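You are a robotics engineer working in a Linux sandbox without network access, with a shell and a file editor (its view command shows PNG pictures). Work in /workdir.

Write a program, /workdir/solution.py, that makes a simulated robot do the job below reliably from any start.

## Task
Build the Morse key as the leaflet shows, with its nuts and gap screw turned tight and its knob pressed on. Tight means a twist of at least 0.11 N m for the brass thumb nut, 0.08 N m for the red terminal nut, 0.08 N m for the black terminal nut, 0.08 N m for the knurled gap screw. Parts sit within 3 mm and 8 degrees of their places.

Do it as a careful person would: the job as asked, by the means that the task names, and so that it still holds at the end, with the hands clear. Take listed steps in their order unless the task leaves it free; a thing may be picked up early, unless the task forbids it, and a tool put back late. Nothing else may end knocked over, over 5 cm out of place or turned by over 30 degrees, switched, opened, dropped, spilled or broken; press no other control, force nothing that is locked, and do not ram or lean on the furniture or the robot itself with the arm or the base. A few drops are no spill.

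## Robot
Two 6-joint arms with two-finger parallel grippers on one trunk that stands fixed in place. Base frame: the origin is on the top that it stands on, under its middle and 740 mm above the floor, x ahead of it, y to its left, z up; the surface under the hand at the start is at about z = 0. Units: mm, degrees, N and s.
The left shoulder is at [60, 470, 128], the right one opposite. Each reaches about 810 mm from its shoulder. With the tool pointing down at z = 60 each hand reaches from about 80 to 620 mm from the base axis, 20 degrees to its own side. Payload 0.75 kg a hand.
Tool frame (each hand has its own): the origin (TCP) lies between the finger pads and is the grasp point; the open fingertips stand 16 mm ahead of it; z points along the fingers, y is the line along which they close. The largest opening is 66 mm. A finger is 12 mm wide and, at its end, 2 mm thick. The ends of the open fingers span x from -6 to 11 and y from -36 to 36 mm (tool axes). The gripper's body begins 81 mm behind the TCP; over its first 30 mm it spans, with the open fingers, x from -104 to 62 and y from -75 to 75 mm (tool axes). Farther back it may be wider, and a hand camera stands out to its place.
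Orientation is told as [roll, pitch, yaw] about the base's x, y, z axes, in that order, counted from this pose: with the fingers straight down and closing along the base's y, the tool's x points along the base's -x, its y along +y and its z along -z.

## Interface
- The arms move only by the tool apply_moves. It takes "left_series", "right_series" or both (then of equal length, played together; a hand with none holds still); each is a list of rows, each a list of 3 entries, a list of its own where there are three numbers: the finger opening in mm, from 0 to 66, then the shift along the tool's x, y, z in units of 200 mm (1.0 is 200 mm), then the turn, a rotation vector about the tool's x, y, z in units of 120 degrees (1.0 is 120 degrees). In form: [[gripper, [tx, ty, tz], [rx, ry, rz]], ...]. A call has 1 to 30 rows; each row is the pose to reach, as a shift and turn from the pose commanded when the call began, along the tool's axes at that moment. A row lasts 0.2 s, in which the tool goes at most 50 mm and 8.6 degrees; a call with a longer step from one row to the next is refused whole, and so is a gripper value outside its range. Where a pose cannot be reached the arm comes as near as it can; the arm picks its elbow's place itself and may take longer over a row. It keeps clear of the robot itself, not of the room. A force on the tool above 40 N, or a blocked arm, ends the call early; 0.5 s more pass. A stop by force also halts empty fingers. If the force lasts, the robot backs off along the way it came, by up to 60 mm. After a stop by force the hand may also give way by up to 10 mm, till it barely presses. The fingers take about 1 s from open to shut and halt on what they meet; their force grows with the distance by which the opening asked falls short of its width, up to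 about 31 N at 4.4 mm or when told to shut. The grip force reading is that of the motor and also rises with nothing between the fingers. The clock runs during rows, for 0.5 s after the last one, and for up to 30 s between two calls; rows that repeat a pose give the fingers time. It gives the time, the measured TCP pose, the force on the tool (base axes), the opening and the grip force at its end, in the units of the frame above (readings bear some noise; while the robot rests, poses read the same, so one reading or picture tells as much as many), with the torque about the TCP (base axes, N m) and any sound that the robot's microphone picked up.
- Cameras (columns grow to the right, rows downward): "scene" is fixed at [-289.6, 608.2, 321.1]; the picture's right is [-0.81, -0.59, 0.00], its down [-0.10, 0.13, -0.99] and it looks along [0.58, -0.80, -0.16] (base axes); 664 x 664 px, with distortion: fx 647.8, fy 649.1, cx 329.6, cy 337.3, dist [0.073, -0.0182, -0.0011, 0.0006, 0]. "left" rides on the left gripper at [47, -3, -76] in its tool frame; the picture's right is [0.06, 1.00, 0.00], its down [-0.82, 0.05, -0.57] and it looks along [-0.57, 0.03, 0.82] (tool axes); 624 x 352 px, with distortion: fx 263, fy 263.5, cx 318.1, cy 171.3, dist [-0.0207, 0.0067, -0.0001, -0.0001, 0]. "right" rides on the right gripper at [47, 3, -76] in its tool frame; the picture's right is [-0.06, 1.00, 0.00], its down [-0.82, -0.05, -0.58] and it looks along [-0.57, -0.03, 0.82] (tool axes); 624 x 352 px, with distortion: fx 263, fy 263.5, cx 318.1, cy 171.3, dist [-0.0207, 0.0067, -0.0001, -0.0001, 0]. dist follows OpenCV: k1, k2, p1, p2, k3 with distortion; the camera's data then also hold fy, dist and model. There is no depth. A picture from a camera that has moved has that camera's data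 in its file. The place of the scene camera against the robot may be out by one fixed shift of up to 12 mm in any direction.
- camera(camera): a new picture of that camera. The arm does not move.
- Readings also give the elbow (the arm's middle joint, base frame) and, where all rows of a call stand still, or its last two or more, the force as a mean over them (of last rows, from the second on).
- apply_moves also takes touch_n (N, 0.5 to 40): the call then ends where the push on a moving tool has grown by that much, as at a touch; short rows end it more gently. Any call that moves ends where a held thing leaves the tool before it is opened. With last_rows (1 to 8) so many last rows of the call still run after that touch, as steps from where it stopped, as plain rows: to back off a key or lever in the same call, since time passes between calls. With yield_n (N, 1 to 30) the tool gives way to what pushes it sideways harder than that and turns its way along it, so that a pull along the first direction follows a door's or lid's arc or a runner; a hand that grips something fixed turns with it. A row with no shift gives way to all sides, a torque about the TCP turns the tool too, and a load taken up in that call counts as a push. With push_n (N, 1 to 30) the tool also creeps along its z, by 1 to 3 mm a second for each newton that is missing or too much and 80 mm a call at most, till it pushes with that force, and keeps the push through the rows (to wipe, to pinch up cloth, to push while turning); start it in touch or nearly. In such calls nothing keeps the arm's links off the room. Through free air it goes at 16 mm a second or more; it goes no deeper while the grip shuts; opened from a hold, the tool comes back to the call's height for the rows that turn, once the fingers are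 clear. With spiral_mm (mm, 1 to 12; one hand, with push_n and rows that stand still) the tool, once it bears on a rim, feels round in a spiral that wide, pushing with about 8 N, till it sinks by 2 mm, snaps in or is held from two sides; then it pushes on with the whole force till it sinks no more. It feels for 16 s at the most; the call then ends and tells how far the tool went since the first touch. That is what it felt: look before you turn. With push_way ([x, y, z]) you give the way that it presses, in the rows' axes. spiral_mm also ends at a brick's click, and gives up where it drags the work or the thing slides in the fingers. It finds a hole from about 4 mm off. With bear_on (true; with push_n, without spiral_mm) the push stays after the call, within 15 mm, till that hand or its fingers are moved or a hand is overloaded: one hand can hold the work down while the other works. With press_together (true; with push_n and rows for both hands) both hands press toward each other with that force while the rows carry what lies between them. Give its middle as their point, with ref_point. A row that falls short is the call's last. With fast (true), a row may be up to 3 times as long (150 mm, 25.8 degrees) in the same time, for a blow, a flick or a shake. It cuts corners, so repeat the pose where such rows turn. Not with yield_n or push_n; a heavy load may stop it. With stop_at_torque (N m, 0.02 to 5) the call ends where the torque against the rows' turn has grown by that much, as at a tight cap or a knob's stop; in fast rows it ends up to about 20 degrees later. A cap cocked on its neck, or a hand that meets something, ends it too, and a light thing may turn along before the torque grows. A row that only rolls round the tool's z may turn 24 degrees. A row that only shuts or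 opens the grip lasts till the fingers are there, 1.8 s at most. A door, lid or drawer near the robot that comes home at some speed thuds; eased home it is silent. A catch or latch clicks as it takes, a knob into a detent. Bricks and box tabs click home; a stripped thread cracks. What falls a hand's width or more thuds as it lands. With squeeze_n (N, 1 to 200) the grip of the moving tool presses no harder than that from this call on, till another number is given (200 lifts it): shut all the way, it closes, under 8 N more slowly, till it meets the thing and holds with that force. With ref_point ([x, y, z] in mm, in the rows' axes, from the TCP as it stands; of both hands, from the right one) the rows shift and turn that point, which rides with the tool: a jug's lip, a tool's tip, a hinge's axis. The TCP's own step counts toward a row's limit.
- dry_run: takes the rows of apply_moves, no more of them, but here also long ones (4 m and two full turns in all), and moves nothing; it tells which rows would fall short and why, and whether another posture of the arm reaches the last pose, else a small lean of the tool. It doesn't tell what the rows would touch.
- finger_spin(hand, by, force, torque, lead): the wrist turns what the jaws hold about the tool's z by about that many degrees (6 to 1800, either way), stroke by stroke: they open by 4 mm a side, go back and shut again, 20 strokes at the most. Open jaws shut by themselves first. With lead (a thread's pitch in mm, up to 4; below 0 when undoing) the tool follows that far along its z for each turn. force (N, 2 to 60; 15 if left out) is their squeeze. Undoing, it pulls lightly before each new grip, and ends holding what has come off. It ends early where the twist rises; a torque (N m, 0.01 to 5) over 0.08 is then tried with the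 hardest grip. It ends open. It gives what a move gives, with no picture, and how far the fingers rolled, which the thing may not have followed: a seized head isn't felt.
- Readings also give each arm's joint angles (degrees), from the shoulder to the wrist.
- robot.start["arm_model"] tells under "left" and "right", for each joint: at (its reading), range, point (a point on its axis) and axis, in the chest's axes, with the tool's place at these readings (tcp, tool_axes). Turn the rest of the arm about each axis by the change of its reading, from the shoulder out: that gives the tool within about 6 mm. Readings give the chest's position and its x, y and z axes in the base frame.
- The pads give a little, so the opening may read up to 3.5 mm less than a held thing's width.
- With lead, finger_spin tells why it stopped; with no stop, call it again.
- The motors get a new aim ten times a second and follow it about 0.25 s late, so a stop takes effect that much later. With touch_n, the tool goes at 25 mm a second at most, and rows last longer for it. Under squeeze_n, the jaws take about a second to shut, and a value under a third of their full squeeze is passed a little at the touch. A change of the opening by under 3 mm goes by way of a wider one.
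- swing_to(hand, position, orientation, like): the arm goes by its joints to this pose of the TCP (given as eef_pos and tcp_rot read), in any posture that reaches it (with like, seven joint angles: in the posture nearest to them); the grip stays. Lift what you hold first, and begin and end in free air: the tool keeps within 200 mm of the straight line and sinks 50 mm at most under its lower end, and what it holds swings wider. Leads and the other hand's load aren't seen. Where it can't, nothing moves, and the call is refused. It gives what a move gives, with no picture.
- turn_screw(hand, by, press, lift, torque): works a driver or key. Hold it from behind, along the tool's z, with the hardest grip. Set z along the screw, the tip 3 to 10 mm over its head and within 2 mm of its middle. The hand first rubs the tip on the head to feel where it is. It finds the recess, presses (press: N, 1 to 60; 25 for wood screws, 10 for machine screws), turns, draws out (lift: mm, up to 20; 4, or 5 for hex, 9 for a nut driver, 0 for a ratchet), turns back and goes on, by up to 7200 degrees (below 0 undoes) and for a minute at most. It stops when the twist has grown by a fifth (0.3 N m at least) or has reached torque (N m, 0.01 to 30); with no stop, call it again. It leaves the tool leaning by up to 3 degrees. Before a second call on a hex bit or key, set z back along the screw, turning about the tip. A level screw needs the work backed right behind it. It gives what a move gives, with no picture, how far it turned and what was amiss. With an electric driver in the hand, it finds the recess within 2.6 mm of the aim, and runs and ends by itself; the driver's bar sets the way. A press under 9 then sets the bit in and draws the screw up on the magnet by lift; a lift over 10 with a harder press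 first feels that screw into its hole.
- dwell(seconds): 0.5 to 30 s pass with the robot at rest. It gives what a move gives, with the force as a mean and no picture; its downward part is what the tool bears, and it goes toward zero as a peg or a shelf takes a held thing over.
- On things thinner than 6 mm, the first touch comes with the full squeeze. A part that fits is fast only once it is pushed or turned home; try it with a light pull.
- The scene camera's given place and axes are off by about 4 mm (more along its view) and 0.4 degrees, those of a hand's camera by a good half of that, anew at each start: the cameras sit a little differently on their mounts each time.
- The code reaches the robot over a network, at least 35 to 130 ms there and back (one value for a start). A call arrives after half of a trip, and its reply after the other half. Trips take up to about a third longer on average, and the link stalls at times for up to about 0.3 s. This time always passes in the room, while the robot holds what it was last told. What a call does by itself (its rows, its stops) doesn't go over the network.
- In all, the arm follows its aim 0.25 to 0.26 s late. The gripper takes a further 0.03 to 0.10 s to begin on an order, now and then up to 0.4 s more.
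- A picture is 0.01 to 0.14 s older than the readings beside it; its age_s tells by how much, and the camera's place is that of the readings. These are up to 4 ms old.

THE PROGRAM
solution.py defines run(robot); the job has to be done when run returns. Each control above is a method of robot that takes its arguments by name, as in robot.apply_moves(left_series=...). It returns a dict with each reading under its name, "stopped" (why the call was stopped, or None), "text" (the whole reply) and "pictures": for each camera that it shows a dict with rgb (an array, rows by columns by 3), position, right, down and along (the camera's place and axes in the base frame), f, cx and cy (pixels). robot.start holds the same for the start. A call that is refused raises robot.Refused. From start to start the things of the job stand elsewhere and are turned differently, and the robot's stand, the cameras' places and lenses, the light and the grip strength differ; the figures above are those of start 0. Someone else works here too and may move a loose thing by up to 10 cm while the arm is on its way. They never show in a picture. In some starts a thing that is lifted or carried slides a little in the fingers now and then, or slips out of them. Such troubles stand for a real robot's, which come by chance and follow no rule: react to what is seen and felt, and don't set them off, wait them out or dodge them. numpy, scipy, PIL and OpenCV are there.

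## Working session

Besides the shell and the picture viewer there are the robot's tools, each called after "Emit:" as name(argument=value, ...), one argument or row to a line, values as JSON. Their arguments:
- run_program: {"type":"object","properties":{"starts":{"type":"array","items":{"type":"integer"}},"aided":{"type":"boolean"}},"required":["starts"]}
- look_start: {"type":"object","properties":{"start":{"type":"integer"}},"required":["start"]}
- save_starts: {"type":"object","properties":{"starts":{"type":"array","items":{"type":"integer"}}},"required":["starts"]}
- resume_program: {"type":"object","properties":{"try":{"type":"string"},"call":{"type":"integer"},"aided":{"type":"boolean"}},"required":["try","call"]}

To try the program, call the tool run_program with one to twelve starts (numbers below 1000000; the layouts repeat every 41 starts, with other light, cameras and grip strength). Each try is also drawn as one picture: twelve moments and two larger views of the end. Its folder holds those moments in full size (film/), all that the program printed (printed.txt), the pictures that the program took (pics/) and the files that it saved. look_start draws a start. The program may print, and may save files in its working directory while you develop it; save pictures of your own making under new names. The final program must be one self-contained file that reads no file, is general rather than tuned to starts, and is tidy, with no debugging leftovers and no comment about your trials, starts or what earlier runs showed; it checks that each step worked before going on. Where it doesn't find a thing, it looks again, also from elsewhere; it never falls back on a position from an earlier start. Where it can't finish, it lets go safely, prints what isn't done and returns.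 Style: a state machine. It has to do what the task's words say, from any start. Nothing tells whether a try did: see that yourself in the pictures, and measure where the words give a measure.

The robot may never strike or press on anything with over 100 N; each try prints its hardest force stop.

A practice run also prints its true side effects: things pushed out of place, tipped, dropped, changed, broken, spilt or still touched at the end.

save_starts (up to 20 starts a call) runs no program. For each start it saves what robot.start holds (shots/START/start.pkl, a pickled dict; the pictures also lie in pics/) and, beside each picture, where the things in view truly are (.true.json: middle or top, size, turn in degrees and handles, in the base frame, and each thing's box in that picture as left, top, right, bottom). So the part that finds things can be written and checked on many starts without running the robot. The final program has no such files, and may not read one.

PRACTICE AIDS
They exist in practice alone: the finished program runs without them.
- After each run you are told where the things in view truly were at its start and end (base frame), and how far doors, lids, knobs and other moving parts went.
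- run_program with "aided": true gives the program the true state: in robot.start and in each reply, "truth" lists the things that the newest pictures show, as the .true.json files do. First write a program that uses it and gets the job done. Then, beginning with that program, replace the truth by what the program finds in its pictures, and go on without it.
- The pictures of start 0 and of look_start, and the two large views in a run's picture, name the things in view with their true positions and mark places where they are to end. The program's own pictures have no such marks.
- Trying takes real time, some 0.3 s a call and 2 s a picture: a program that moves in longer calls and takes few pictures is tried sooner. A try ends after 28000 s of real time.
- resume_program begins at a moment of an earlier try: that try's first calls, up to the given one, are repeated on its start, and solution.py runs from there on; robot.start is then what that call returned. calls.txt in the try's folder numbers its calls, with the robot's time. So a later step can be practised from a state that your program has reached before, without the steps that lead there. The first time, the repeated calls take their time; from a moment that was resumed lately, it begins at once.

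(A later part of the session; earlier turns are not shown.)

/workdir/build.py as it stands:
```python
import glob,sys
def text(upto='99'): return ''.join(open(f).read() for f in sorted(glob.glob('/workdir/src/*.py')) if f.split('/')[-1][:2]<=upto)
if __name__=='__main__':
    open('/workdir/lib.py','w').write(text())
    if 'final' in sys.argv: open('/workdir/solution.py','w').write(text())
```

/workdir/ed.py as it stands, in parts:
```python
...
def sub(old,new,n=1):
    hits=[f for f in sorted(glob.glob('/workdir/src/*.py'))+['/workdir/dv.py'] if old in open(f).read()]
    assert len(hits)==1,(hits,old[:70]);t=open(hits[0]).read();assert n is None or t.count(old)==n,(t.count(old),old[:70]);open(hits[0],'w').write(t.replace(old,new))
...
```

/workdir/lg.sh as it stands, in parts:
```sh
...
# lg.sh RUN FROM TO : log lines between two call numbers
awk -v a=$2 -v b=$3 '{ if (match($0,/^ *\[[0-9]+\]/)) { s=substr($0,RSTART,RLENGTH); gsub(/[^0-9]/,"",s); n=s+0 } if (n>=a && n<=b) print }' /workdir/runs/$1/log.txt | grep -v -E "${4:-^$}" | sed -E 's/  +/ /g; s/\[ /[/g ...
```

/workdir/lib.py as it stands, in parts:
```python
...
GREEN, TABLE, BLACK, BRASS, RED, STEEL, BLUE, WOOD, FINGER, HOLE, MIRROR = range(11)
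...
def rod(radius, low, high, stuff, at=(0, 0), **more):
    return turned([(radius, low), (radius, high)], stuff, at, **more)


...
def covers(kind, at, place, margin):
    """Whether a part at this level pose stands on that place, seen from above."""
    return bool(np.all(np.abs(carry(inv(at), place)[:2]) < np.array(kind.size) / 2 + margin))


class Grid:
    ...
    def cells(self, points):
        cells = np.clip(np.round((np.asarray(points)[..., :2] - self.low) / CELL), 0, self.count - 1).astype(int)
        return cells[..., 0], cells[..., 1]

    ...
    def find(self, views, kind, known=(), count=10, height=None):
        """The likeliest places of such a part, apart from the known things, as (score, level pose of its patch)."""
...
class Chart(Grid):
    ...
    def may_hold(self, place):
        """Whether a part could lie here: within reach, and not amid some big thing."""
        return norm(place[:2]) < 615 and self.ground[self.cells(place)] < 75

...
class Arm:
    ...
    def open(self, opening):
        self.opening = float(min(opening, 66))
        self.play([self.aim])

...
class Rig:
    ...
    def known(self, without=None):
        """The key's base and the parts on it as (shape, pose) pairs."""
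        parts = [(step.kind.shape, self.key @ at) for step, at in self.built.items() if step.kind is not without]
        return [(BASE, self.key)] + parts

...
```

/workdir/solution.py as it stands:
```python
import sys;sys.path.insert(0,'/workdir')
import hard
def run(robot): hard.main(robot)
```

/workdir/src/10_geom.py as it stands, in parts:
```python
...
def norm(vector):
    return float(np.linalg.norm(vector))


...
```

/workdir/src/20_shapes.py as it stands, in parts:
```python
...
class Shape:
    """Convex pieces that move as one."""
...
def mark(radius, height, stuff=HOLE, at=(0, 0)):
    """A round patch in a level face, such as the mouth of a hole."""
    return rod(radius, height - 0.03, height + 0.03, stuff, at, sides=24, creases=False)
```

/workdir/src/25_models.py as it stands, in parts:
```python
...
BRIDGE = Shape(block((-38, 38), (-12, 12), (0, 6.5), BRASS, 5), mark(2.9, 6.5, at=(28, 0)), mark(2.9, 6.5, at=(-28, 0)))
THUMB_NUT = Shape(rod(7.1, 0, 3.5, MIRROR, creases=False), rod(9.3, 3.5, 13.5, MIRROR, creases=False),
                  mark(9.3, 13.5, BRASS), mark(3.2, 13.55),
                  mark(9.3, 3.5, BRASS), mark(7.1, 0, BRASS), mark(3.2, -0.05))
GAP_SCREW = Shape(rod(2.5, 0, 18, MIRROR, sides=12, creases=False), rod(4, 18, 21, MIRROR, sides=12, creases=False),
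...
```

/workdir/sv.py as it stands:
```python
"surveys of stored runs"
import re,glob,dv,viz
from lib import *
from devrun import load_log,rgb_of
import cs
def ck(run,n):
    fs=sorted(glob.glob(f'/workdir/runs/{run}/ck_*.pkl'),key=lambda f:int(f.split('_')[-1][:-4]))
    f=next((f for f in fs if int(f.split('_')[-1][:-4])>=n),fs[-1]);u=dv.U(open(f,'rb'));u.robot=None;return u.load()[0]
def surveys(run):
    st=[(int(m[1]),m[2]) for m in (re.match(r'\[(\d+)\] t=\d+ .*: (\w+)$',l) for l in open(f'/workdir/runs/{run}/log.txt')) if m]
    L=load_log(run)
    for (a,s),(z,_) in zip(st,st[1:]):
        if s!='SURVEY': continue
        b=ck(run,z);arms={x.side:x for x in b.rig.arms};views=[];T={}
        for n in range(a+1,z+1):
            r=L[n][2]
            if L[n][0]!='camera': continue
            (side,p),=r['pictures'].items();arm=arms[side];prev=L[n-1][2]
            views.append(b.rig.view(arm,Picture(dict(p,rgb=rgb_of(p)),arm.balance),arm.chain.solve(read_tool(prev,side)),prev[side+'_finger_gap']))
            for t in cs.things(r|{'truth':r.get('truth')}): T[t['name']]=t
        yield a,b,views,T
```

View /workdir/pics/a.png

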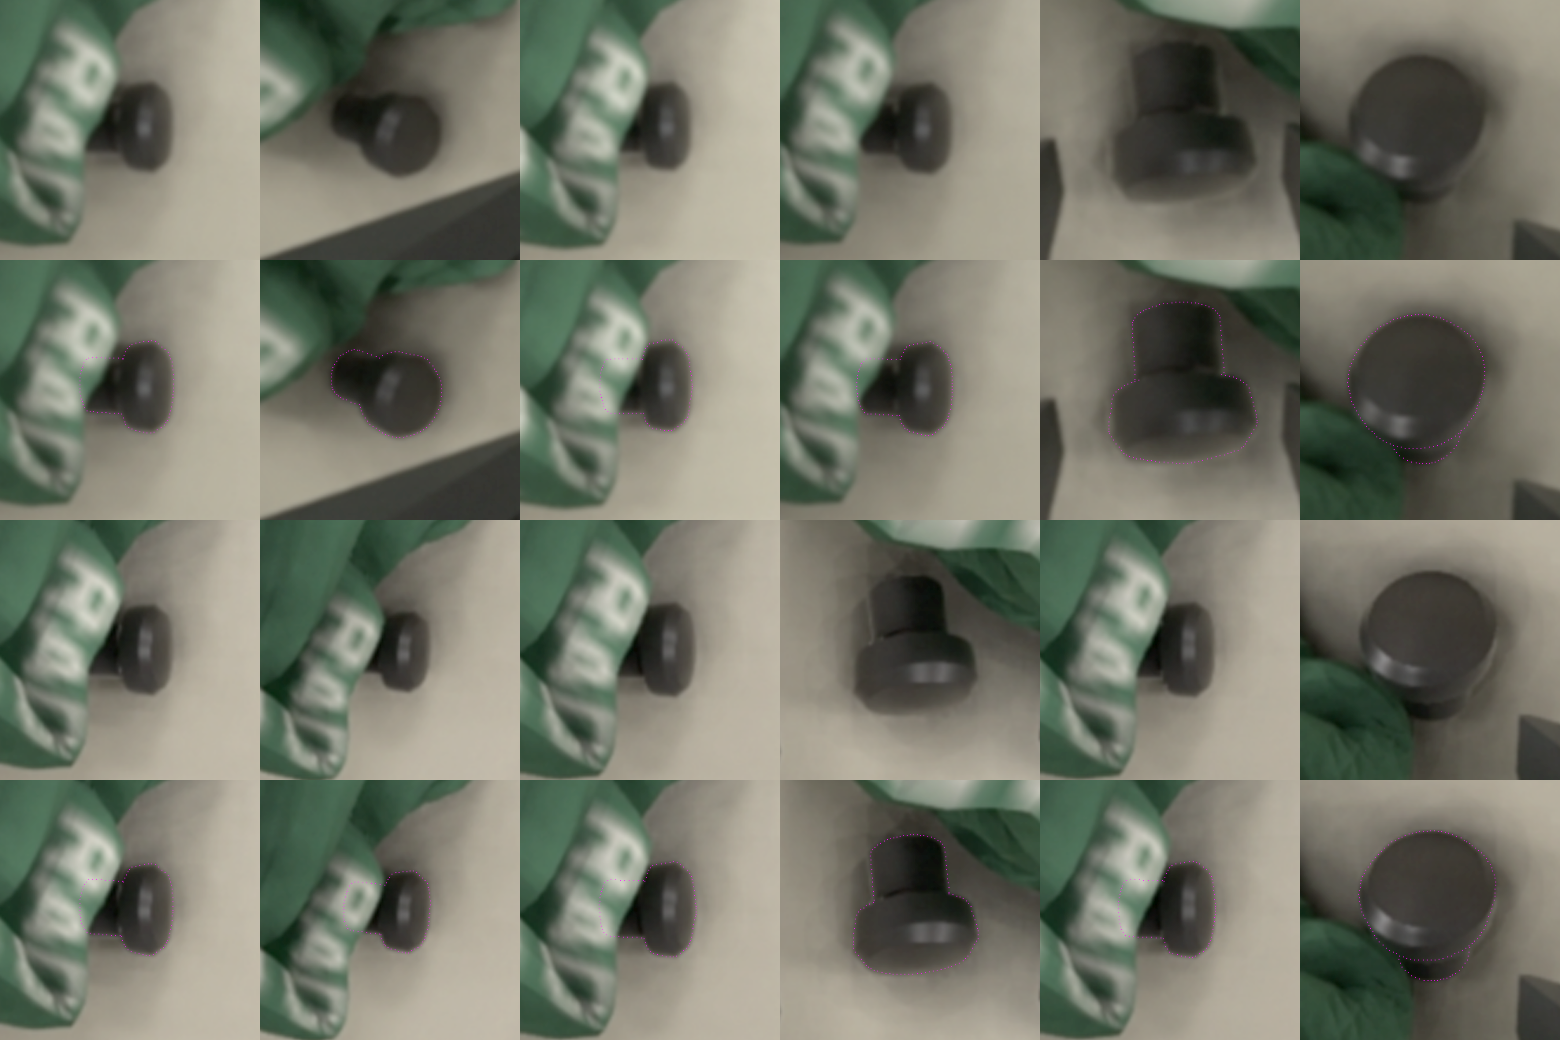

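```bash
cd /workdir; for s in 341 382 423; do echo == $s; grep -E "sightings|identify contact|RECONS|plan |stud: [a-z]|seen s|shut|set down|EXTRACT" runs/049_start$s/log.txt | sed -E "s/.*('contact s': \[[^]]*\]).*/\1/; s/ d \[[^]]*\]//; s/\.0([],])/\1/g; s/ +/ /g; s/joints.*//; s/identify contact stud/id/; s/ z0 \S+//" | cut -c1-120 | head -${N:-52}; done
```

```text
== 341
'contact s': [(0.52, 218, -112), (0.35, 540, -68)]
 [46] id s-1 c [ 217.5 -116.9 15.4] tilt 0 head 0 true [548, -70, 6] tilt 90 yaw -62.0
 [46] id s-3 c [ 217.6 -102. 15.4] tilt 0 head -0 true [548, -70, 6] tilt 90 yaw -62.0
 [46] id s-2 c [ 217.6 -116.6 15.2] tilt 0 head 0 true [548, -70, 6] tilt 90 yaw -62.0
contact stud: not at the place where it was seen
 [48] id s-1 c [218. -19.6 15.6] tilt 0 head -0 true [548, -70, 6] tilt 90 yaw -62.0
 [48] id s-2 c [217.3 -35.9 15.4] tilt 90 head -0 true [548, -70, 6] tilt 90 yaw -62.0
 [48] id s-4 c [217.6 -52.9 15.5] tilt 0 head 0 true [548, -70, 6] tilt 90 yaw -62.0
 [48] id s-1 c [218. -19.8 15.7] tilt 0 head -0 true [548, -70, 6] tilt 90 yaw -62.0
contact stud: not at the place where it was seen
 [51] id s-8 c [348. 45.2 15.5] tilt 0 head -0 true [548, -70, 6] tilt 90 yaw -62.0
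contact stud: not at the place where it was seen
 [53] id s-9 c [389.9 27.9 15.3] tilt 90 head -69 true [548, -70, 6] tilt 90 yaw -62.0
 [53] id s-1 c [392.4 27.7 15.5] tilt 0 head 0 true [548, -70, 6] tilt 90 yaw -62.0
contact stud: not at the place where it was seen
 [56] id s6 c [544.7 -71.5 6.6] tilt 0 head 0 true [548, -70, 6] tilt 90 yaw -62.0
 plan right yaw -165 lean 12 grip 12 open 29 cost 1.7 
 [58] seen s3 q0.27 c [545.3 -71.1 6. ] tilt 0 true [548, -70, 6] tilt 90 yaw -62.0
 RECONSIDERED tilt 0 -> 90 head 26 s17
 plan right yaw -154 lean 12 grip 102 open 22 cost 2.4 
 [61] seen s18 q0.23 c [545.9 -69.9 6.1] tilt 91 true [548, -70, 6] tilt 90 yaw -62.0
 [63] seen s23 q0.24 c [545.5 -70.1 5.9] tilt 91 true [548, -70, 6] tilt 90 yaw -62.0
 [66] shut gap 11.6
 [67] seen s19 q0.25 c [545.7 -70. 6.1] tilt 91 true [549, -70, 6] tilt 90 yaw -64.0
 [67] seen s18 q0.25 c [545.1 -70.2 5.1] tilt 94 true [549, -70, 6] tilt 90 yaw -64.0
 set down at [260. 10. 15.5] tilt 90 lean 12 cost 0.2 [ 66. 32. 83. 6. 53. 155.]
 [80] id s10 c [262.6 14.6 15.3] tilt 90 head -92 true [265, 16, 15] tilt 90 yaw -1.0
 plan right yaw -92 lean 30 grip 60 open 29 cost 1.0 
 [83] seen s8 q0.14 c [262.4 14.3 15.1] tilt 90 true [265, 16, 15] tilt 90 yaw -1.0
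 [85] seen s15 q0.19 c [262.7 14.1 15.1] tilt 90 true [265, 16, 15] tilt 90 yaw -1.0
 [91] shut gap 12.1
 [92] seen s13 q0.19 c [262.4 14.3 14.9] tilt 90 true [265, 17, 15] tilt 90 yaw -3.0
 [92] seen s7 q0.16 c [262.4 14.3 14.7] tilt 90 true [265, 17, 15] tilt 90 yaw -3.0
 set down at [260. 12. 11.3] tilt 20 lean 40 cost 1.8 [ 79. 27. 102. -56. 34. 93.]
 [105] id s9 c [262. 12.2 15.1] tilt 180 head 102 true [265, 13, 16] tilt 180 yaw 60.0
 plan left yaw 135 lean 36 grip 144 open 29 cost 1.4 
 [108] seen s4 q0.34 c [262.3 12.6 14.7] tilt 180 true [265, 13, 16] tilt 180 yaw 60.0
 [110] seen s4 q0.33 c [262.8 12.5 13.4] tilt 180 true [265, 13, 16] tilt 180 yaw 60.0
 [117] shut gap 11.9
 [118] seen s4 q0.33 c [261.1 11.3 13.8] tilt 178 true [262, 11, 15] tilt 180 yaw 60.0
 [118] seen s20 q0.66 c [260.9 10.7 9.7] tilt 174 true [262, 11, 15] tilt 180 yaw 60.0
 set down at [260. 12. 17.7] tilt 102 lean 37 cost 1.5 [-73. 20. 111. 46. 22. -69.]
 [131] id s8 c [260.8 12.4 15.5] tilt 0 head -0 true [262, 13, 16] tilt 90 yaw -134.0
 plan right yaw -135 lean 0 grip 0 open 29 cost 0.1 
 [135] seen s1 q0.23 c [260.9 13. 15.5] tilt 0 true [262, 13, 16] tilt 90 yaw -134.0
 RECONSIDERED tilt 0 -> 90 head -47 s13
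 plan right yaw -47 lean 24 grip 66 open 29 cost 2.8 
 [139] seen s11 q0.17 c [261.1 12.1 16.1] tilt 90 true [262, 13, 16] tilt 90 yaw -134.0
 [141] seen s6 q0.13 c [261.1 12.2 16.2] tilt 90 true [262, 13, 16] tilt 90 yaw -134.0
 [146] shut gap 11.9
 [147] seen s5 q0.13 c [260.6 11.9 15.8] tilt 90 true [263, 13, 15] tilt 90 yaw -136.0
 [147] seen s11 q0.18 c [260.5 11.9 15.5] tilt 91 true [263, 13, 15] tilt 90 yaw -136.0
== 382
'contact s': [(0.38, 222, -18), (0.38, 222, -114)]
 [47] id s-0 c [219.9 -19.4 15.6] tilt 0 head -0 true [548, -70, 6] tilt 90 yaw -62.0
 [47] id s-3 c [219.8 -45.2 15.5] tilt 0 head 0 true [548, -70, 6] tilt 90 yaw -62.0
 [47] id s-1 c [220.1 -19.5 15.5] tilt 0 head -0 true [548, -70, 6] tilt 90 yaw -62.0
contact stud: not at the place where it was seen
 [49] id s-2 c [ 219.5 -114.4 15.5] tilt 0 head -0 true [548, -70, 6] tilt 90 yaw -62.0
 [49] id s-4 c [219.6 -95.1 15.5] tilt 0 head 0 true [548, -70, 6] tilt 90 yaw -62.0
 [49] id s-2 c [218.2 -64.7 15.5] tilt 0 head 0 true [548, -70, 6] tilt 90 yaw -62.0
 [49] id s-2 c [219.4 -81.6 15.8] tilt 0 head -0 true [548, -70, 6] tilt 90 yaw -62.0
contact stud: not at the place where it was seen
 [51] id s-1 c [ 218.1 -116.3 15.6] tilt 0 head 0 true [548, -70, 6] tilt 90 yaw -62.0
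 [51] id s-1 c [ 218.1 -116.1 15.4] tilt 0 head -0 true [548, -70, 6] tilt 90 yaw -62.0
contact stud: not at the place where it was seen
 [53] id s3 c [544.6 -71.8 6.8] tilt 0 head -0 true [548, -70, 6] tilt 90 yaw -62.0
 [53] id s4 c [541.8 -73.5 8.6] tilt 90 head -149 true [548, -70, 6] tilt 90 yaw -62.0
 plan right yaw 22 lean 33 grip 60 open 29 cost 4.7 
 [55] seen s11 q0.15 c [541.8 -72.6 7.1] tilt 90 true [548, -70, 6] tilt 90 yaw -62.0
 [57] seen s16 q0.17 c [542.2 -71.6 6. ] tilt 90 true [548, -70, 6] tilt 90 yaw -62.0
 [64] shut gap 11.8
 [65] seen s8 q0.12 c [544.5 -74.7 5.6] tilt 89 true [551, -73, 6] tilt 90 yaw -61.0
 [65] seen s14 q0.19 c [546.2 -73.3 4. ] tilt 96 true [551, -73, 6] tilt 90 yaw -61.0
 set down at [166. -38. 2.3] tilt 20 lean 45 cost 2.3 [ 91. 17. 126. -87. 30. -55.]
 [80] id s3 c [170.3 -37.1 6.2] tilt 180 head -135 true [173, -38, 7] tilt 180 yaw 93.0
 [80] id s3 c [170. -37.3 6.3] tilt 180 head -82 true [173, -38, 7] tilt 180 yaw 93.0
 plan right yaw -135 lean 42 grip 138 open 29 cost 2.0 
 [83] seen s-5 q0.08 c [169.8 -37.4 6.3] tilt 180 true [173, -38, 7] tilt 180 yaw 93.0
 RECONSIDERED tilt 180 -> 90 head 33 s5
 plan left yaw 33 lean 24 grip 66 open 29 cost 2.3 
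 [88] seen s-5 q0.00 c [168.5 -38.4 6.5] tilt 90 true [182, 34, 7] tilt 180 yaw 93.0
contact stud: it is gone
 [92] id s-10 c [169.7 -38.2 6.5] tilt 180 head -29 true [182, 34, 7] tilt 180 yaw 93.0
contact stud: not at the place where it was seen
 [95] id s4 c [178.6 33.3 6.2] tilt 180 head 129 true [182, 34, 7] tilt 180 yaw 93.0
 [95] id s3 c [178.7 33.2 6. ] tilt 180 head 138 true [182, 34, 7] tilt 180 yaw 93.0
 plan left yaw 135 lean 42 grip 138 open 29 cost 1.9 
 [98] seen s4 q0.29 c [178.6 32.8 5.6] tilt 180 true [182, 34, 7] tilt 180 yaw 93.0
 [100] seen s7 q0.34 c [178.9 32.6 4.8] tilt 180 true [182, 34, 7] tilt 180 yaw 93.0
 [105] shut gap 11.6
 [106] seen s8 q0.40 c [177.1 30.2 5.2] tilt 179 true [180, 32, 7] tilt 180 yaw 94.0
 [106] seen s15 q0.56 c [177.3 29.9 1.1] tilt 174 true [180, 32, 7] tilt 180 yaw 94.0
 set down at [262. 10. 17.7] tilt 102 lean 29 cost 0.9 [-64. 21. 106. -13. 25. 20.]
 [120] id s6 c [258.3 10.8 15.6] tilt 0 head -0 true [262, 11, 16] tilt 90 yaw -165.0
 plan right yaw -135 lean 0 grip 0 open 29 cost 0.1 
 [124] seen s1 q0.24 c [258.2 11. 15.5] tilt 0 true [262, 11, 16] tilt 90 yaw -165.0
 RECONSIDERED tilt 0 -> 90 head -68 s11
 plan right yaw -68 lean 24 grip 66 open 29 cost 0.7 
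 [128] seen s5 q0.12 c [257.3 10. 15. ] tilt 90 true [262, 11, 16] tilt 90 yaw -165.0
 [130] seen s5 q0.12 c [257.8 9.9 15.1] tilt 90 true [262, 11, 16] tilt 90 yaw -165.0
 [138] shut gap 11.9
 [139] seen s12 q0.20 c [258.1 9.6 15.3] tilt 89 true [261, 11, 15] tilt 90 yaw -159.0
 [139] seen s13 q0.21 c [258.1 9.5 15.3] tilt 89 true [261, 11, 15] tilt 90 yaw -159.0
 set down at [166. -38. 2.3] tilt 20 lean 46 cost 3.3 [ 84. 15. 130. -117. 17. 137.]
== 423
'contact s': [(0.38, 220, -20), (0.37, 220, -114)]
 [47] id s1 c [217.5 -19.9 15.5] tilt 0 head 0 true [548, -70, 6] tilt 90 yaw -62.0
 [47] id s-3 c [218.2 -40.7 15.5] tilt 0 head -0 true [548, -70, 6] tilt 90 yaw -62.0
 [47] id s0 c [217.5 -20.1 15.6] tilt 0 head 0 true [548, -70, 6] tilt 90 yaw -62.0
contact stud: not at the place where it was seen
 [50] id s-7 c [348.3 43.1 15.6] tilt 0 head 0 true [548, -70, 6] tilt 90 yaw -62.0
contact stud: not at the place where it was seen
 [53] id s-99 c [307.3 14.1 15.5] tilt 0 head -0 true [548, -70, 6] tilt 90 yaw -62.0
 [53] id s-8 c [330.6 -20.8 37.9] tilt 180 head 18 true [548, -70, 6] tilt 90 yaw -62.0
 [53] id s-10 c [307.7 -5.7 15.5] tilt 90 head -116 true [548, -70, 6] tilt 90 yaw -62.0
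contact stud: not at the place where it was seen
 [56] id s6 c [307.8 30.8 15.6] tilt 0 head 0 true [548, -70, 6] tilt 90 yaw -62.0
 plan right yaw 135 lean 6 grip 6 open 29 cost 18.2 
[56] t=103 contact stud: EXTRACT
 EXTRACT left yaw -45 lean 20 open 25 cost 21.8
 [58] seen s2 q0.14 c [308.1 30.5 15.9] tilt 0 key [-91.7 -38.4 0.4] true [548, -70, 6] tilt 90 yaw -62.0
 [68] shut gap 0.1
contact stud: the fingers didn't close on it
 [73] id s-0 c [ 217. -117.7 15.6] tilt 0 head -0 true [548, -70, 6] tilt 90 yaw -62.0
 [73] id s-4 c [217.4 -93.8 15.4] tilt 90 head 87 true [548, -70, 6] tilt 90 yaw -62.0
 [73] id s-2 c [219. -78.4 15.8] tilt 0 head 0 true [548, -70, 6] tilt 90 yaw -62.0
 [73] id s-1 c [ 218.2 -117.4 15.3] tilt 0 head -0 true [548, -70, 6] tilt 90 yaw -62.0
contact stud: not at the place where it was seen
'contact s': [(0.55, 540, -72), (0.53, 454, -348)]
 [105] id s2 c [540.1 -74.3 12.2] tilt 0 head -0 true [548, -70, 6] tilt 90 yaw -62.0
 [105] id s-3 c [526.6 -92.6 15.6] tilt 90 head 57 true [548, -70, 6] tilt 90 yaw -62.0
 [105] id s3 c [543.7 -71.3 6.5] tilt 0 head 0 true [548, -70, 6] tilt 90 yaw -62.0
 plan right yaw -165 lean 12 grip 12 open 29 cost 1.7 
 [107] seen s0 q0.22 c [544.9 -70.6 5.3] tilt 0 true [548, -70, 6] tilt 90 yaw -62.0
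 RECONSIDERED tilt 0 -> 90 head 26 s14
 plan right yaw -154 lean 12 grip 102 open 22 cost 3.0 
 [110] seen s16 q0.21 c [545.5 -69.8 6.3] tilt 91 true [548, -70, 6] tilt 90 yaw -62.0
 [112] seen s19 q0.21 c [545.3 -69.9 6.4] tilt 91 true [548, -70, 6] tilt 90 yaw -62.0
 [119] shut gap 11.7
 [120] seen s20 q0.26 c [545.3 -71.6 6.7] tilt 90 true [549, -71, 6] tilt 90 yaw -64.0
 [120] seen s20 q0.26 c [545.2 -71.6 6.6] tilt 90 true [549, -71, 6] tilt 90 yaw -64.0
 set down at [256. 10. 15.5] tilt 90 lean 11 cost 0.4 [ 72. 37. 75. -11. 64. -102.]
 [132] id s6 c [263.9 10.9 15.2] tilt 90 head 11 true [266, 8, 15] tilt 90 yaw -91.0
 plan left yaw 11 lean 24 grip 66 open 29 cost 3.2 
 [134] seen s-5 q0.00 c [263.9 10.9 15.2] tilt 90 true [236, -86, 16] tilt 90 yaw 58.0
contact stud: it is gone
 [137] id s-10 c [262.6 12.7 15.5] tilt 180 head 95 true [236, -86, 16] tilt 90 yaw 58.0
contact stud: not at the place where it was seen
 [140] id s2 c [230. -88.7 15.3] tilt 0 head -0 true [236, -86, 16] tilt 90 yaw 58.0
 [140] id s-3 c [ 218.1 -116.7 15.6] tilt 0 head 0 true [236, -86, 16] tilt 90 yaw 58.0
 [140] id s-2 c [217.1 -61.5 15.7] tilt 0 head -0 true [236, -86, 16] tilt 90 yaw 58.0
 [140] id s2 c [230.1 -88.8 15.4] tilt 0 head -0 true [236, -86, 16] tilt 90 yaw 58.0
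 plan right yaw 90 lean 0 grip 0 open 29 cost 0.5 
 [142] seen s-4 q0.13 c [230. -88.1 15.2] tilt 0 true [236, -86, 16] tilt 90 yaw 58.0
 RECONSIDERED tilt 0 -> 90 head 148 s12
 plan left yaw 148 lean 30 grip 60 open 29 cost 3.0 
 [147] seen s11 q0.17 c [230.4 -85.7 15.6] tilt 90 true [236, -86, 16] tilt 90 yaw 58.0
```

```bash
cd /workdir; for s in 350 432; do echo == $s; grep -E "sightings|identify contact|RECONS|plan |stud: [a-z]|seen s|shut|set down|EXTRACT" runs/049_start$s/log.txt | sed -E "s/.*('contact s': \[[^]]*\]).*/\1/; s/ d \[[^]]*\]//; s/\.0([],])/\1/g; s/ +/ /g; s/joints.*//; s/identify contact stud/id/; s/ z0 \S+//" | cut -c1-120 | head -${N:-62}; done
```

```text
== 350
'contact s': [(0.36, 552, -62), (0.34, 312, -152)]
 [46] id s-3 c [557.3 -56.6 6.9] tilt 180 head 77 true [116, -123, 7] tilt 0 yaw -55.0
 [46] id s-4 c [557.1 -58.1 6.9] tilt 180 head 55 true [116, -123, 7] tilt 0 yaw -55.0
contact stud: not at the place where it was seen
 [48] id s-1 c [509.1 -30.2 15.5] tilt 90 head 3 true [116, -123, 7] tilt 0 yaw -55.0
 [48] id s-0 c [504.6 -26.9 15.6] tilt 90 head -30 true [116, -123, 7] tilt 0 yaw -55.0
contact stud: not at the place where it was seen
 [51] id s-10 c [389.8 49.9 15.5] tilt 180 head -144 true [116, -123, 7] tilt 0 yaw -55.0
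contact stud: not at the place where it was seen
 [53] id s2 c [313.8 34.3 15.7] tilt 0 head 0 true [116, -123, 7] tilt 0 yaw -55.0
 [53] id s-13 c [315.2 5.7 15.5] tilt 90 head -59 true [116, -123, 7] tilt 0 yaw -55.0
 [53] id s-4 c [307.3 2.5 15.5] tilt 0 head -0 true [116, -123, 7] tilt 0 yaw -55.0
 plan right yaw 135 lean 6 grip 6 open 29 cost 18.3 
[53] t=91 contact stud: EXTRACT
 EXTRACT left yaw -45 lean 20 open 25 cost 22.1
 [55] seen s1 q0.10 c [314.1 33.9 15.9] tilt 0 key [-92.2 -38.2 0.4] true [116, -123, 7] tilt 0 yaw -55.0
 [65] shut gap 0.1
contact stud: out of reach
 [71] id s-11 c [ 313.2 -152.3 15.5] tilt 90 head 0 true [116, -123, 7] tilt 0 yaw -55.0
contact stud: not at the place where it was seen
 [73] id s-2 c [ 225.6 -115.8 15.5] tilt 0 head 0 true [116, -123, 7] tilt 0 yaw -55.0
 [73] id s-4 c [223.8 -99.1 15.6] tilt 0 head 0 true [116, -123, 7] tilt 0 yaw -55.0
 [73] id s-2 c [224.6 -82.2 15.5] tilt 0 head -0 true [116, -123, 7] tilt 0 yaw -55.0
 [73] id s-2 c [ 226.6 -115.8 15.5] tilt 0 head -0 true [116, -123, 7] tilt 0 yaw -55.0
contact stud: not at the place where it was seen
 [75] id s-3 c [224. -20.3 15.2] tilt 0 head 0 true [116, -123, 7] tilt 0 yaw -55.0
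 [75] id s-3 c [222.2 -37.3 15.5] tilt 0 head 0 true [116, -123, 7] tilt 0 yaw -55.0
 [75] id s-5 c [226.9 -74. 15.5] tilt 90 head 89 true [116, -123, 7] tilt 0 yaw -55.0
 [75] id s-1 c [224.6 -46.7 15.8] tilt 0 head -0 true [116, -123, 7] tilt 0 yaw -55.0
contact stud: not at the place where it was seen
 [77] id s-3 c [ 386.7 -156.8 15.5] tilt 0 head 0 true [116, -123, 7] tilt 0 yaw -55.0
 [77] id s3 c [ 394.7 -150. 15.7] tilt 0 head 0 true [116, -123, 7] tilt 0 yaw -55.0
 plan right yaw -30 lean 6 grip 6 open 29 cost 19.0 
[77] t=136 contact stud: EXTRACT
 EXTRACT right yaw 135 lean 20 open 25 cost 21.9
 [79] seen s-4 q0.03 c [ 395.7 -149.7 15.3] tilt 0 key [92.2 43.3 -0.2] true [116, -123, 7] tilt 0 yaw -55.0
contact stud: it is gone
 [82] id s-13 c [ 393.8 -149.4 15.5] tilt 90 head 149 true [116, -123, 7] tilt 0 yaw -55.0
contact stud: not at the place where it was seen
 [84] id s-2 c [ 502.7 -115.2 15.4] tilt 0 head 0 true [116, -123, 7] tilt 0 yaw -55.0
 [84] id s-5 c [ 506.4 -110. 15.4] tilt 0 head -0 true [116, -123, 7] tilt 0 yaw -55.0
contact stud: not at the place where it was seen
'contact s': [(0.82, 120, -122), (0.48, 224, -14)]
 [116] id s16 c [ 119.5 -122.6 6.7] tilt 0 head -0 true [116, -123, 7] tilt 0 yaw -55.0
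 plan right yaw -15 lean 6 grip 6 open 29 cost 0.5 
 [118] seen s9 q0.32 c [ 119.6 -123.1 7.3] tilt 0 true [116, -123, 7] tilt 0 yaw -55.0
 [120] seen s7 q0.27 c [ 119.6 -123.4 7.3] tilt 0 true [116, -123, 7] tilt 0 yaw -55.0
 [126] shut gap 11.7
 [127] seen s6 q0.27 c [ 119.8 -123.1 6.9] tilt 1 true [116, -123, 6] tilt 0 yaw -55.0
 [127] seen s7 q0.29 c [ 120.1 -123.2 6.3] tilt 1 true [116, -123, 6] tilt 0 yaw -55.0
== 432
'contact s': [(0.92, 116, -124), (0.41, 222, -114)]
 [46] id s19 c [ 118.5 -124.9 6.5] tilt 0 head -0 true [116, -123, 7] tilt 0 yaw -55.0
 plan right yaw -0 lean 0 grip 0 open 29 cost 0.0 
 [48] seen s-11 q0.00 c [ 118.5 -125. 6.5] tilt 0 true [83, -166, 7] tilt 0 yaw -55.0
contact stud: it is gone
 [51] id s-10 c [ 118.3 -126.1 6.5] tilt 180 head 164 true [71, -182, 7] tilt 0 yaw -52.0
contact stud: not at the place where it was seen
 [53] id s1 c [224.6 -45.6 15.7] tilt 0 head -0 true [71, -182, 7] tilt 0 yaw -52.0
 [53] id s-6 c [225.6 -95.7 15.5] tilt 0 head 0 true [71, -182, 7] tilt 0 yaw -52.0
 [53] id s-3 c [224.8 -69.2 15.6] tilt 0 head -0 true [71, -182, 7] tilt 0 yaw -52.0
 [53] id s-2 c [222.9 -61. 15.5] tilt 0 head -0 true [71, -182, 7] tilt 0 yaw -52.0
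contact stud: not at the place where it was seen
 [55] id s-1 c [ 224.8 -114.9 15.4] tilt 0 head 0 true [71, -182, 7] tilt 0 yaw -52.0
 [55] id s-2 c [224.7 -89.5 15.6] tilt 0 head -0 true [71, -182, 7] tilt 0 yaw -52.0
 [55] id s-2 c [ 224.8 -114.6 15.2] tilt 0 head 0 true [71, -182, 7] tilt 0 yaw -52.0
contact stud: not at the place where it was seen
'contact s': [(0.96, 74, -180), (0.56, 224, -14)]
 [87] id s19 c [ 74.3 -181.2 6.6] tilt 0 head -0 true [71, -182, 7] tilt 0 yaw -52.0
 plan right yaw 105 lean 0 grip 0 open 29 cost 0.0 
 [89] seen s22 q0.67 c [ 74.5 -181.4 6.7] tilt 0 true [71, -182, 7] tilt 0 yaw -52.0
 [91] seen s10 q0.35 c [ 74.5 -181.5 7. ] tilt 0 true [71, -182, 7] tilt 0 yaw -52.0
 [97] shut gap 11.9
 [98] seen s1 q0.23 c [ 74.3 -181.9 6.7] tilt 1 true [71, -183, 7] tilt 0 yaw -52.0
 [98] seen s2 q0.23 c [ 74.1 -181.6 6. ] tilt 3 true [71, -183, 7] tilt 0 yaw -52.0
```

```bash
cd /workdir; grep -h sightings runs/049_start350/log.txt | cut -c1-420; cat > t32.py <<'E'
from sv import *
import sys
for run in sorted(glob.glob('runs/049*')):
    run=run.split('/')[-1]
    for a,b,views,T in surveys(run):
        ch=b.rig.chart
        for kind,nm in((stud,'stud'),(gap_screw,'gap')):
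            t=[v for k,v in T.items() if nm in k]
            if not t: continue
            c=np.array(t[0]['centre']);oth=np.array([v['centre'][:2] for k,v in T.items() if nm not in k and any(q in k for q in cs.KN) and 'morse' not in k])
            F=[(s,at[:3,3]) for s,at in ch.find(views,kind,b.rig.known()) if ch.may_hold(at[:3,3])]
            tag=lambda p:'*' if norm(p[:2]-c[:2])<22 else 'o' if np.linalg.norm(oth-p[:2],axis=1).min()<22 else 'L' if ch.label[ch.cells(p)] else 'P' if covers(plate,b.rig.key,p,12) else f'({p[0]:.0f},{p[1]:.0f})'
            print(run[9:],a,nm,' '.join(f'{s:.2f}{tag(p)}' for s,p in F),flush=True)
E
export OMP_NUM_THREADS=1 OPENBLAS_NUM_THREADS=1; time python3 t32.py 2>&1 | cut -c1-170
```

```text
  sightings {'contact s': [(0.36, 552, -62), (0.34, 312, -152)], 'coil spri': [(0.76, 222, -28), (0.53, 410, 268)], 'lever': [(0.73, 486, -60), (0.44, 564, -152)], 'bridge': [(0.89, 420, 128), (0.39, 566, 156)], 'brass thu': [(0.89, 248, 78), (0.81, 476, 122)], 'gap screw': [(0.85, 118, -128), (0.43, 534, -68)], 'finger di': [(0.92, 448, -238), (0.14, 210, -492)], 'knob': [(0.81, 232, -350), (0.17, 528, -68)], 'black
  sightings {'contact s': [(0.82, 120, -122), (0.48, 224, -14)], 'coil spri': [(0.83, 222, -28), (0.38, 408, 338)], 'lever': [(0.69, 488, -60), (0.23, 564, -210)], 'bridge': [(0.92, 422, 130), (0.27, 568, 154)], 'brass thu': [(0.87, 250, 78), (0.84, 478, 122)], 'gap screw': [(0.55, 540, -64), (0.3, 388, -148)], 'finger di': [(0.88, 450, -240), (0.31, 38, 364)], 'knob': [(0.64, 236, -356), (0.38, 34, 354)], 'black ter
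341 0 stud 0.52L 0.41o 0.38o 0.35* 0.34L 0.31(564,18) 0.29L 0.29P 0.26P 0.26L
341 0 gap 0.82* 0.38L 0.37o 0.32o 0.31L 0.27P 0.25(552,16) 0.24P 0.23(528,-44) 0.23L
342 0 stud 0.81* 0.64o 0.40L 0.39L 0.33o 0.32o 0.31P 0.28L 0.28P 0.28L
342 0 gap 0.86* 0.47o 0.37o 0.34L 0.27L 0.26P 0.23o 0.21P 0.21L 0.21P
346 0 stud 0.79* 0.47o 0.42o 0.39L 0.35o 0.35L 0.32P 0.29P 0.28L 0.27L
346 0 gap 0.95* 0.46o 0.41o 0.40o 0.31L 0.29P 0.26L 0.26(220,0) 0.24P 0.23L
346 49 stud 0.87* 0.42L 0.42o 0.40L 0.35P 0.34P 0.32o 0.30(148,-396) 0.29(32,360) 0.28o
346 49 gap 0.91* 0.44o 0.34o 0.34o 0.32P 0.27P 0.25(496,-36) 0.23P 0.23P 0.22(146,-370)
346 96 stud 0.86L 0.86* 0.45L 0.40o 0.40L 0.37o 0.36(476,-24) 0.34P 0.32(504,-24) 0.31P
346 96 gap 0.94* 0.58(222,22) 0.41o 0.38o 0.36o 0.35(468,-48) 0.31L 0.30(226,-130) 0.30P 0.29P
346 130 stud 0.97* 0.51o 0.46L 0.43(502,-120) 0.42P 0.38L 0.37o 0.33P 0.30o 0.29(508,-30)
346 130 gap 0.93* 0.62o 0.52o 0.41L 0.30L 0.30o 0.29P 0.28P 0.26P 0.26L
350 0 stud 0.79* 0.44o 0.37o 0.36o 0.34P 0.34L 0.32o 0.31P 0.25L 0.25L
350 0 gap 0.85o 0.44o 0.43* 0.30o 0.29P 0.23P 0.23L 0.22L 0.22P
350 84 stud 0.82* 0.48o 0.41L 0.40P 0.36P 0.32o 0.30o 0.29P 0.27(36,-356) 0.27P
350 84 gap 0.62o 0.55* 0.32o 0.30P 0.28P 0.26L 0.23P 0.23(496,-34) 0.21o 0.21L
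382 0 stud 0.46o 0.38o 0.38L 0.38L 0.37* 0.31o 0.31P 0.28L 0.28L 0.28L
382 0 gap 0.86* 0.39o 0.32o 0.32L 0.29P 0.26P 0.26L 0.25(524,-82) 0.25P 0.23P
383 0 stud 0.88* 0.60o 0.40L 0.39L 0.36o 0.33P 0.33o 0.29P 0.27L 0.26L
383 0 gap 0.87* 0.51o 0.33o 0.32L 0.30P 0.26L 0.25P 0.24o 0.22L
387 0 stud 0.81* 0.50o 0.41L 0.38o 0.34o 0.31P 0.26P 0.24(478,-32) 0.24L 0.24L
387 0 gap 0.95* 0.48o 0.45o 0.40o 0.34L 0.30P 0.23P 0.22P 0.22(218,0) 0.21L
387 46 stud 0.85* 0.41o 0.38L 0.37P 0.36P 0.34L 0.30o 0.29(34,358) 0.29o 0.28L
387 46 gap 0.94* 0.44o 0.32o 0.32o 0.28P 0.28P 0.28P 0.26(496,-38) 0.22(42,338) 0.21P
387 89 stud 0.81* 0.57(474,-24) 0.44L 0.39L 0.39o 0.35o 0.35(504,-24) 0.34P 0.29L
387 89 gap 0.94* 0.41o 0.37o 0.37o 0.35o 0.34L 0.31(226,-130) 0.28(304,58) 0.28o 0.27P
387 128 stud 0.96* 0.50o 0.46L 0.41o 0.39(502,-120) 0.35P 0.34(508,-32) 0.33L 0.32L 0.30P
387 128 gap 0.94* 0.66o 0.54o 0.42L 0.30(494,-42) 0.28o 0.28L 0.27L
391 0 stud 0.70* 0.39o 0.37o 0.32o 0.32L 0.31P 0.31P 0.29o 0.25P 0.24L
391 0 gap 0.56o 0.42* 0.42o 0.29P 0.27o 0.25(218,4) 0.24P 0.22L 0.21P
423 0 stud 0.45o 0.38L 0.37L 0.35o 0.30L 0.30L 0.29L 0.29o 0.29P 0.26*
423 0 gap 0.84* 0.36o 0.34o 0.33L 0.28L 0.25P 0.24L 0.24P 0.22L 0.22P
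423 73 stud 0.55* 0.53(454,-348) 0.42o 0.40L 0.38P 0.37P 0.34L 0.32o 0.28L 0.27L
423 73 gap 0.87* 0.40o 0.36o 0.31P 0.28P 0.26o 0.24(490,-40) 0.23o 0.23P 0.20(36,-338)
424 0 stud 0.89* 0.56o 0.38L 0.37L 0.33o 0.32o 0.31P 0.31P 0.28L 0.27o
424 0 gap 0.83* 0.53o 0.32o 0.31L 0.30P 0.27L 0.26o 0.24P 0.23P 0.22L
428 0 stud 0.72* 0.48o 0.41o 0.37o 0.36L 0.27P 0.26P 0.26P 0.24(504,-120) 0.22L
428 0 gap 0.93* 0.44o 0.42o 0.40o 0.31L 0.28P 0.24(216,0) 0.21P 0.19P 0.19(490,-126)
432 0 stud 0.92* 0.46o 0.41L 0.36o 0.32o 0.31P 0.30P 0.27L 0.27L 0.26(506,-30)
432 0 gap 0.70o 0.44o 0.30o 0.30* 0.29P 0.29L 0.26P 0.23(220,2) 0.23L 0.22L
432 55 stud 0.96* 0.56o 0.41L 0.39P 0.39P 0.31o 0.29L 0.28(30,358) 0.28o 0.28P
432 55 gap 0.64o 0.64* 0.32o 0.28P 0.25P 0.24(496,-34) 0.24o 0.23P 0.22L 0.21L
real	2m44.969s
user	2m43.828s
sys	0m1.606s
```

```bash
cd /workdir; python3 - <<'E'
import re,glob,collections,numpy as np
D=collections.defaultdict(list)
for f in sorted(glob.glob('runs/0[3-4]*/log.txt')):
    kind=state=None;k=0
    for l in open(f):
        m=re.match(r'\[(\d+)\] t=\d+ (.*): (\w+)$',l)
        if m: kind,state=m[2],m[3];k=0;continue
        m=re.match(r'\s+\[(\d+)\] seen s(-?\d+) q(\S+) d .*? c \[(.*?)\] tilt (\d+) .*true \[(.*?)\] z0 \S+ tilt (\d+)',l)
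        if not m or state!='GRASP': continue
        k+=1
        if k>2: continue
        c=np.array(m[4].split(),float);t=np.array(m[6].split(','),float)
        there=np.linalg.norm(c[:2]-t[:2])<9
        D[kind,there].append((int(m[2]),float(m[3])))
for k in sorted(D):
    v=sorted(D[k],reverse=not k[1]);print(k,len(v),[x for x in v if x[0]<-2][:14] if k[1] else v[:14])
E
```

```text
('black terminal nut', np.False_) 1 [(6, 0.43)]
('black terminal nut', np.True_) 89 []
('brass thumb nut', np.False_) 44 [(19, 0.4), (19, 0.37), (19, 0.36), (19, 0.35), (19, 0.35), (18, 0.36), (18, 0.33), (14, 0.32), (-4, 0.17), (-7, 0.05), (-7, 0.01), (-8, 0.04), (-8, 0.02), (-8, 0.01)]
('brass thumb nut', np.True_) 306 [(-14, 0.03), (-13, 0.02), (-11, 0.05), (-10, 0.14), (-7, 0.11), (-5, 0.16), (-5, 0.17), (-3, 0.18), (-3, 0.22)]
('bridge', np.False_) 11 [(95, 0.74), (89, 0.73), (86, 0.69), (78, 0.73), (77, 0.7), (53, 0.57), (12, 0.38), (11, 0.36), (-2, 0.26), (-6, 0.24), (-34, 0.07)]
('bridge', np.True_) 131 [(-35, 0.06), (-5, 0.23)]
('coil spring', np.False_) 11 [(14, 0.62), (13, 0.74), (13, 0.64), (9, 0.56), (8, 0.52), (8, 0.48), (6, 0.46), (6, 0.43), (2, 0.34), (-1, 0.29), (-10, 0.0)]
('coil spring', np.True_) 111 [(-9, 0.06)]
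('contact stud', np.False_) 108 [(23, 0.7), (19, 0.54), (16, 0.23), (15, 0.19), (15, 0.19), (14, 0.23), (14, 0.21), (14, 0.2), (14, 0.18), (14, 0.18), (13, 0.2), (13, 0.2), (13, 0.2), (13, 0.19)]
('contact stud', np.True_) 262 [(-10, 0.03), (-7, 0.04), (-7, 0.07), (-5, 0.08), (-5, 0.1), (-4, 0.13), (-4, 0.17)]
('finger disc', np.False_) 2 [(50, 0.68), (25, 0.52)]
('finger disc', np.True_) 90 [(-19, 0.13), (-19, 0.13), (-14, 0.17), (-14, 0.18), (-6, 0.25), (-6, 0.25)]
('gap screw', np.False_) 137 [(17, 0.16), (16, 0.14), (14, 0.15), (14, 0.14), (14, 0.13), (13, 0.14), (13, 0.14), (13, 0.13), (13, 0.12), (13, 0.12), (12, 0.13), (12, 0.12), (11, 0.13), (11, 0.13)]
('gap screw', np.True_) 110 [(-14, 0.02), (-7, 0.1), (-6, 0.13), (-4, 0.13)]
('knob', np.False_) 1 [(-22, 0.0)]
('knob', np.True_) 101 [(-12, 0.16), (-10, 0.18), (-8, 0.19), (-6, 0.22), (-5, 0.23), (-3, 0.26), (-3, 0.26)]
('lever', np.False_) 6 [(103, 0.54), (91, 0.62), (89, 0.67), (66, 0.54), (44, 0.44), (-82, 0.01)]
('lever', np.True_) 119 []
('red terminal nut', np.False_) 14 [(4, 0.42), (4, 0.41), (1, 0.33), (-1, 0.29), (-7, 0.11), (-7, 0.07), (-10, 0.05), (-10, 0.0), (-11, 0.06), (-11, 0.04), (-11, 0.01), (-12, 0.01), (-12, 0.0), (-14, 0.0)]
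('red terminal nut', np.True_) 101 [(-10, 0.04), (-10, 0.05), (-9, 0.07), (-7, 0.1), (-7, 0.16), (-6, 0.16), (-5, 0.15), (-5, 0.19), (-4, 0.2)]
```

```bash
cd /workdir; cat ed.py; python3 - <<'E'
from ed import *
sub('''THUMB_NUT = Shape(rod(7.1, 0, 3.5, MIRROR, creases=False), rod(9.3, 3.5, 13.5, MIRROR, creases=False),
                  mark(9.3, 13.5, BRASS), mark(3.2, 13.55),
                  mark(9.3, 3.5, BRASS), mark(7.1, 0, BRASS), mark(3.2, -0.05))''',
'''THUMB_NUT = Shape(rod(6.1, 0, 3.9, MIRROR, creases=False), rod(9.15, 3.9, 13.6, MIRROR, creases=False),
                  mark(9.15, 13.6, BRASS), mark(3.2, 13.65),
                  mark(9.15, 3.9, BRASS), mark(6.1, 0, BRASS), mark(3.2, -0.05))''')
E
python3 build.py; export OMP_NUM_THREADS=1 OPENBLAS_NUM_THREADS=1; python3 t28.py 2>&1 | tail -40 | cut -c9-
```

```text
import glob
def sub(old,new,n=1):
    hits=[f for f in sorted(glob.glob('/workdir/src/*.py'))+['/workdir/dv.py'] if old in open(f).read()]
    assert len(hits)==1,(hits,old[:70]);t=open(hits[0]).read();assert n is None or t.count(old)==n,(t.count(old),old[:70]);open(hits[0],'w').write(t.replace(old,new))
def func(file,name,new,indent='    '):
    "replace a whole def (with decorators kept) by new text"
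    f=glob.glob(f'/workdir/src/{file}*.py')[0];L=open(f).read().split('\n');a=[i for i,l in enumerate(L) if l.startswith(f'{indent}def {name}(')];assert len(a)==1,(name,a);a=a[0];b=a+1
    while b<len(L) and (not L[b].strip() or L[b].startswith(indent+' ')): b+=1
    while not L[b-1].strip(): b-=1
    if not new.strip(): b+=1
    L[a:b]=new.strip('\n').split('\n') if new.strip() else [];open(f,'w').write('\n'.join(L))
t342 219 SEEK d206 obl 21 s15.2 q0.41 dz0.3 s5.2 q0.25 dz-0.0
t342 221 GRASP d148 obl 23 s19.1 q0.38 dz1.1 s0.4 q0.20 dz1.2
t342 223 GRASP d125 obl 26 s20.7 q0.36 dz1.6 s-3.2 q0.17 dz1.4
t342 534 SEEK d205 obl 20 s15.8 q0.45 dz-0.4 s14.8 q0.40 dz-0.0
t342 536 GRASP d146 obl 6 s17.5 q0.55 dz-1.1 s21.4 q0.62 dz0.0
t342 538 GRASP d122 obl 2 s21.5 q0.55 dz-1.5 s21.4 q0.55 dz0.5
t342 586 SEEK d204 obl 20 s16.1 q0.45 dz-0.4 s15.3 q0.40 dz-0.0
t342 588 GRASP d146 obl 5 s18.5 q0.57 dz-1.2 s21.8 q0.63 dz0.1
t342 590 GRASP d122 obl 2 s18.9 q0.52 dz-1.5 s19.3 q0.53 dz0.3
t342 637 SEEK d206 obl 20 s15.8 q0.45 dz-0.4 s14.4 q0.39 dz-0.0
t342 639 GRASP d147 obl 6 s15.4 q0.47 dz-0.7 s15.7 q0.49 dz0.0
t342 641 GRASP d122 obl 2 s5.8 q0.32 dz-0.8 s8.1 q0.35 dz0.2
t342 690 SEEK d204 obl 20 s15.8 q0.45 dz-0.5 s15.3 q0.41 dz-0.1
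t342 692 GRASP d146 obl 6 s18.0 q0.56 dz-1.1 s22.1 q0.63 dz0.0
t342 694 GRASP d122 obl 2 s21.1 q0.54 dz-1.5 s23.7 q0.58 dz0.4
t383 221 SEEK d208 obl 19 s15.9 q0.45 dz-0.1 s13.9 q0.37 dz0.3
t383 223 GRASP d149 obl 22 s18.0 q0.40 dz-0.4 s-2.0 q0.15 dz-0.2
t383 225 GRASP d125 obl 25 s18.6 q0.37 dz-0.3 s7.8 q0.26 dz1.3
t383 414 SEEK d207 obl 18 s18.2 q0.49 dz-0.3 s16.9 q0.43 dz0.1
t383 418 GRASP d141 obl 15 s17.0 q0.39 dz0.3 s9.8 q0.29 dz1.2
t383 420 GRASP d118 obl 18 s19.8 q0.37 dz1.1 s1.4 q0.18 dz2.1
t424 249 SEEK d206 obl 20 s15.7 q0.43 dz0.3 s8.3 q0.29 dz0.5
t424 251 GRASP d147 obl 22 s12.9 q0.33 dz1.1 s-0.6 q0.20 dz1.3
t424 254 GRASP d143 obl 45 s15.3 q0.31 dz1.1 s0.4 q0.16 dz1.0
t424 256 GRASP d114 obl 50 s19.0 q0.30 dz1.6 s0.9 q0.18 dz-0.6
t424 259 GRASP d148 obl 22 s14.1 q0.34 dz1.2 s-0.5 q0.19 dz1.2
t424 261 GRASP d124 obl 25 s16.4 q0.33 dz2.0 s-2.9 q0.17 dz1.4
t424 505 SEEK d204 obl 19 s18.9 q0.49 dz-0.2 s15.8 q0.41 dz0.2
t424 509 GRASP d140 obl 14 s19.9 q0.43 dz0.1 s11.7 q0.32 dz1.2
t424 511 GRASP d117 obl 18 s20.9 q0.37 dz1.0 s0.8 q0.18 dz2.1
```

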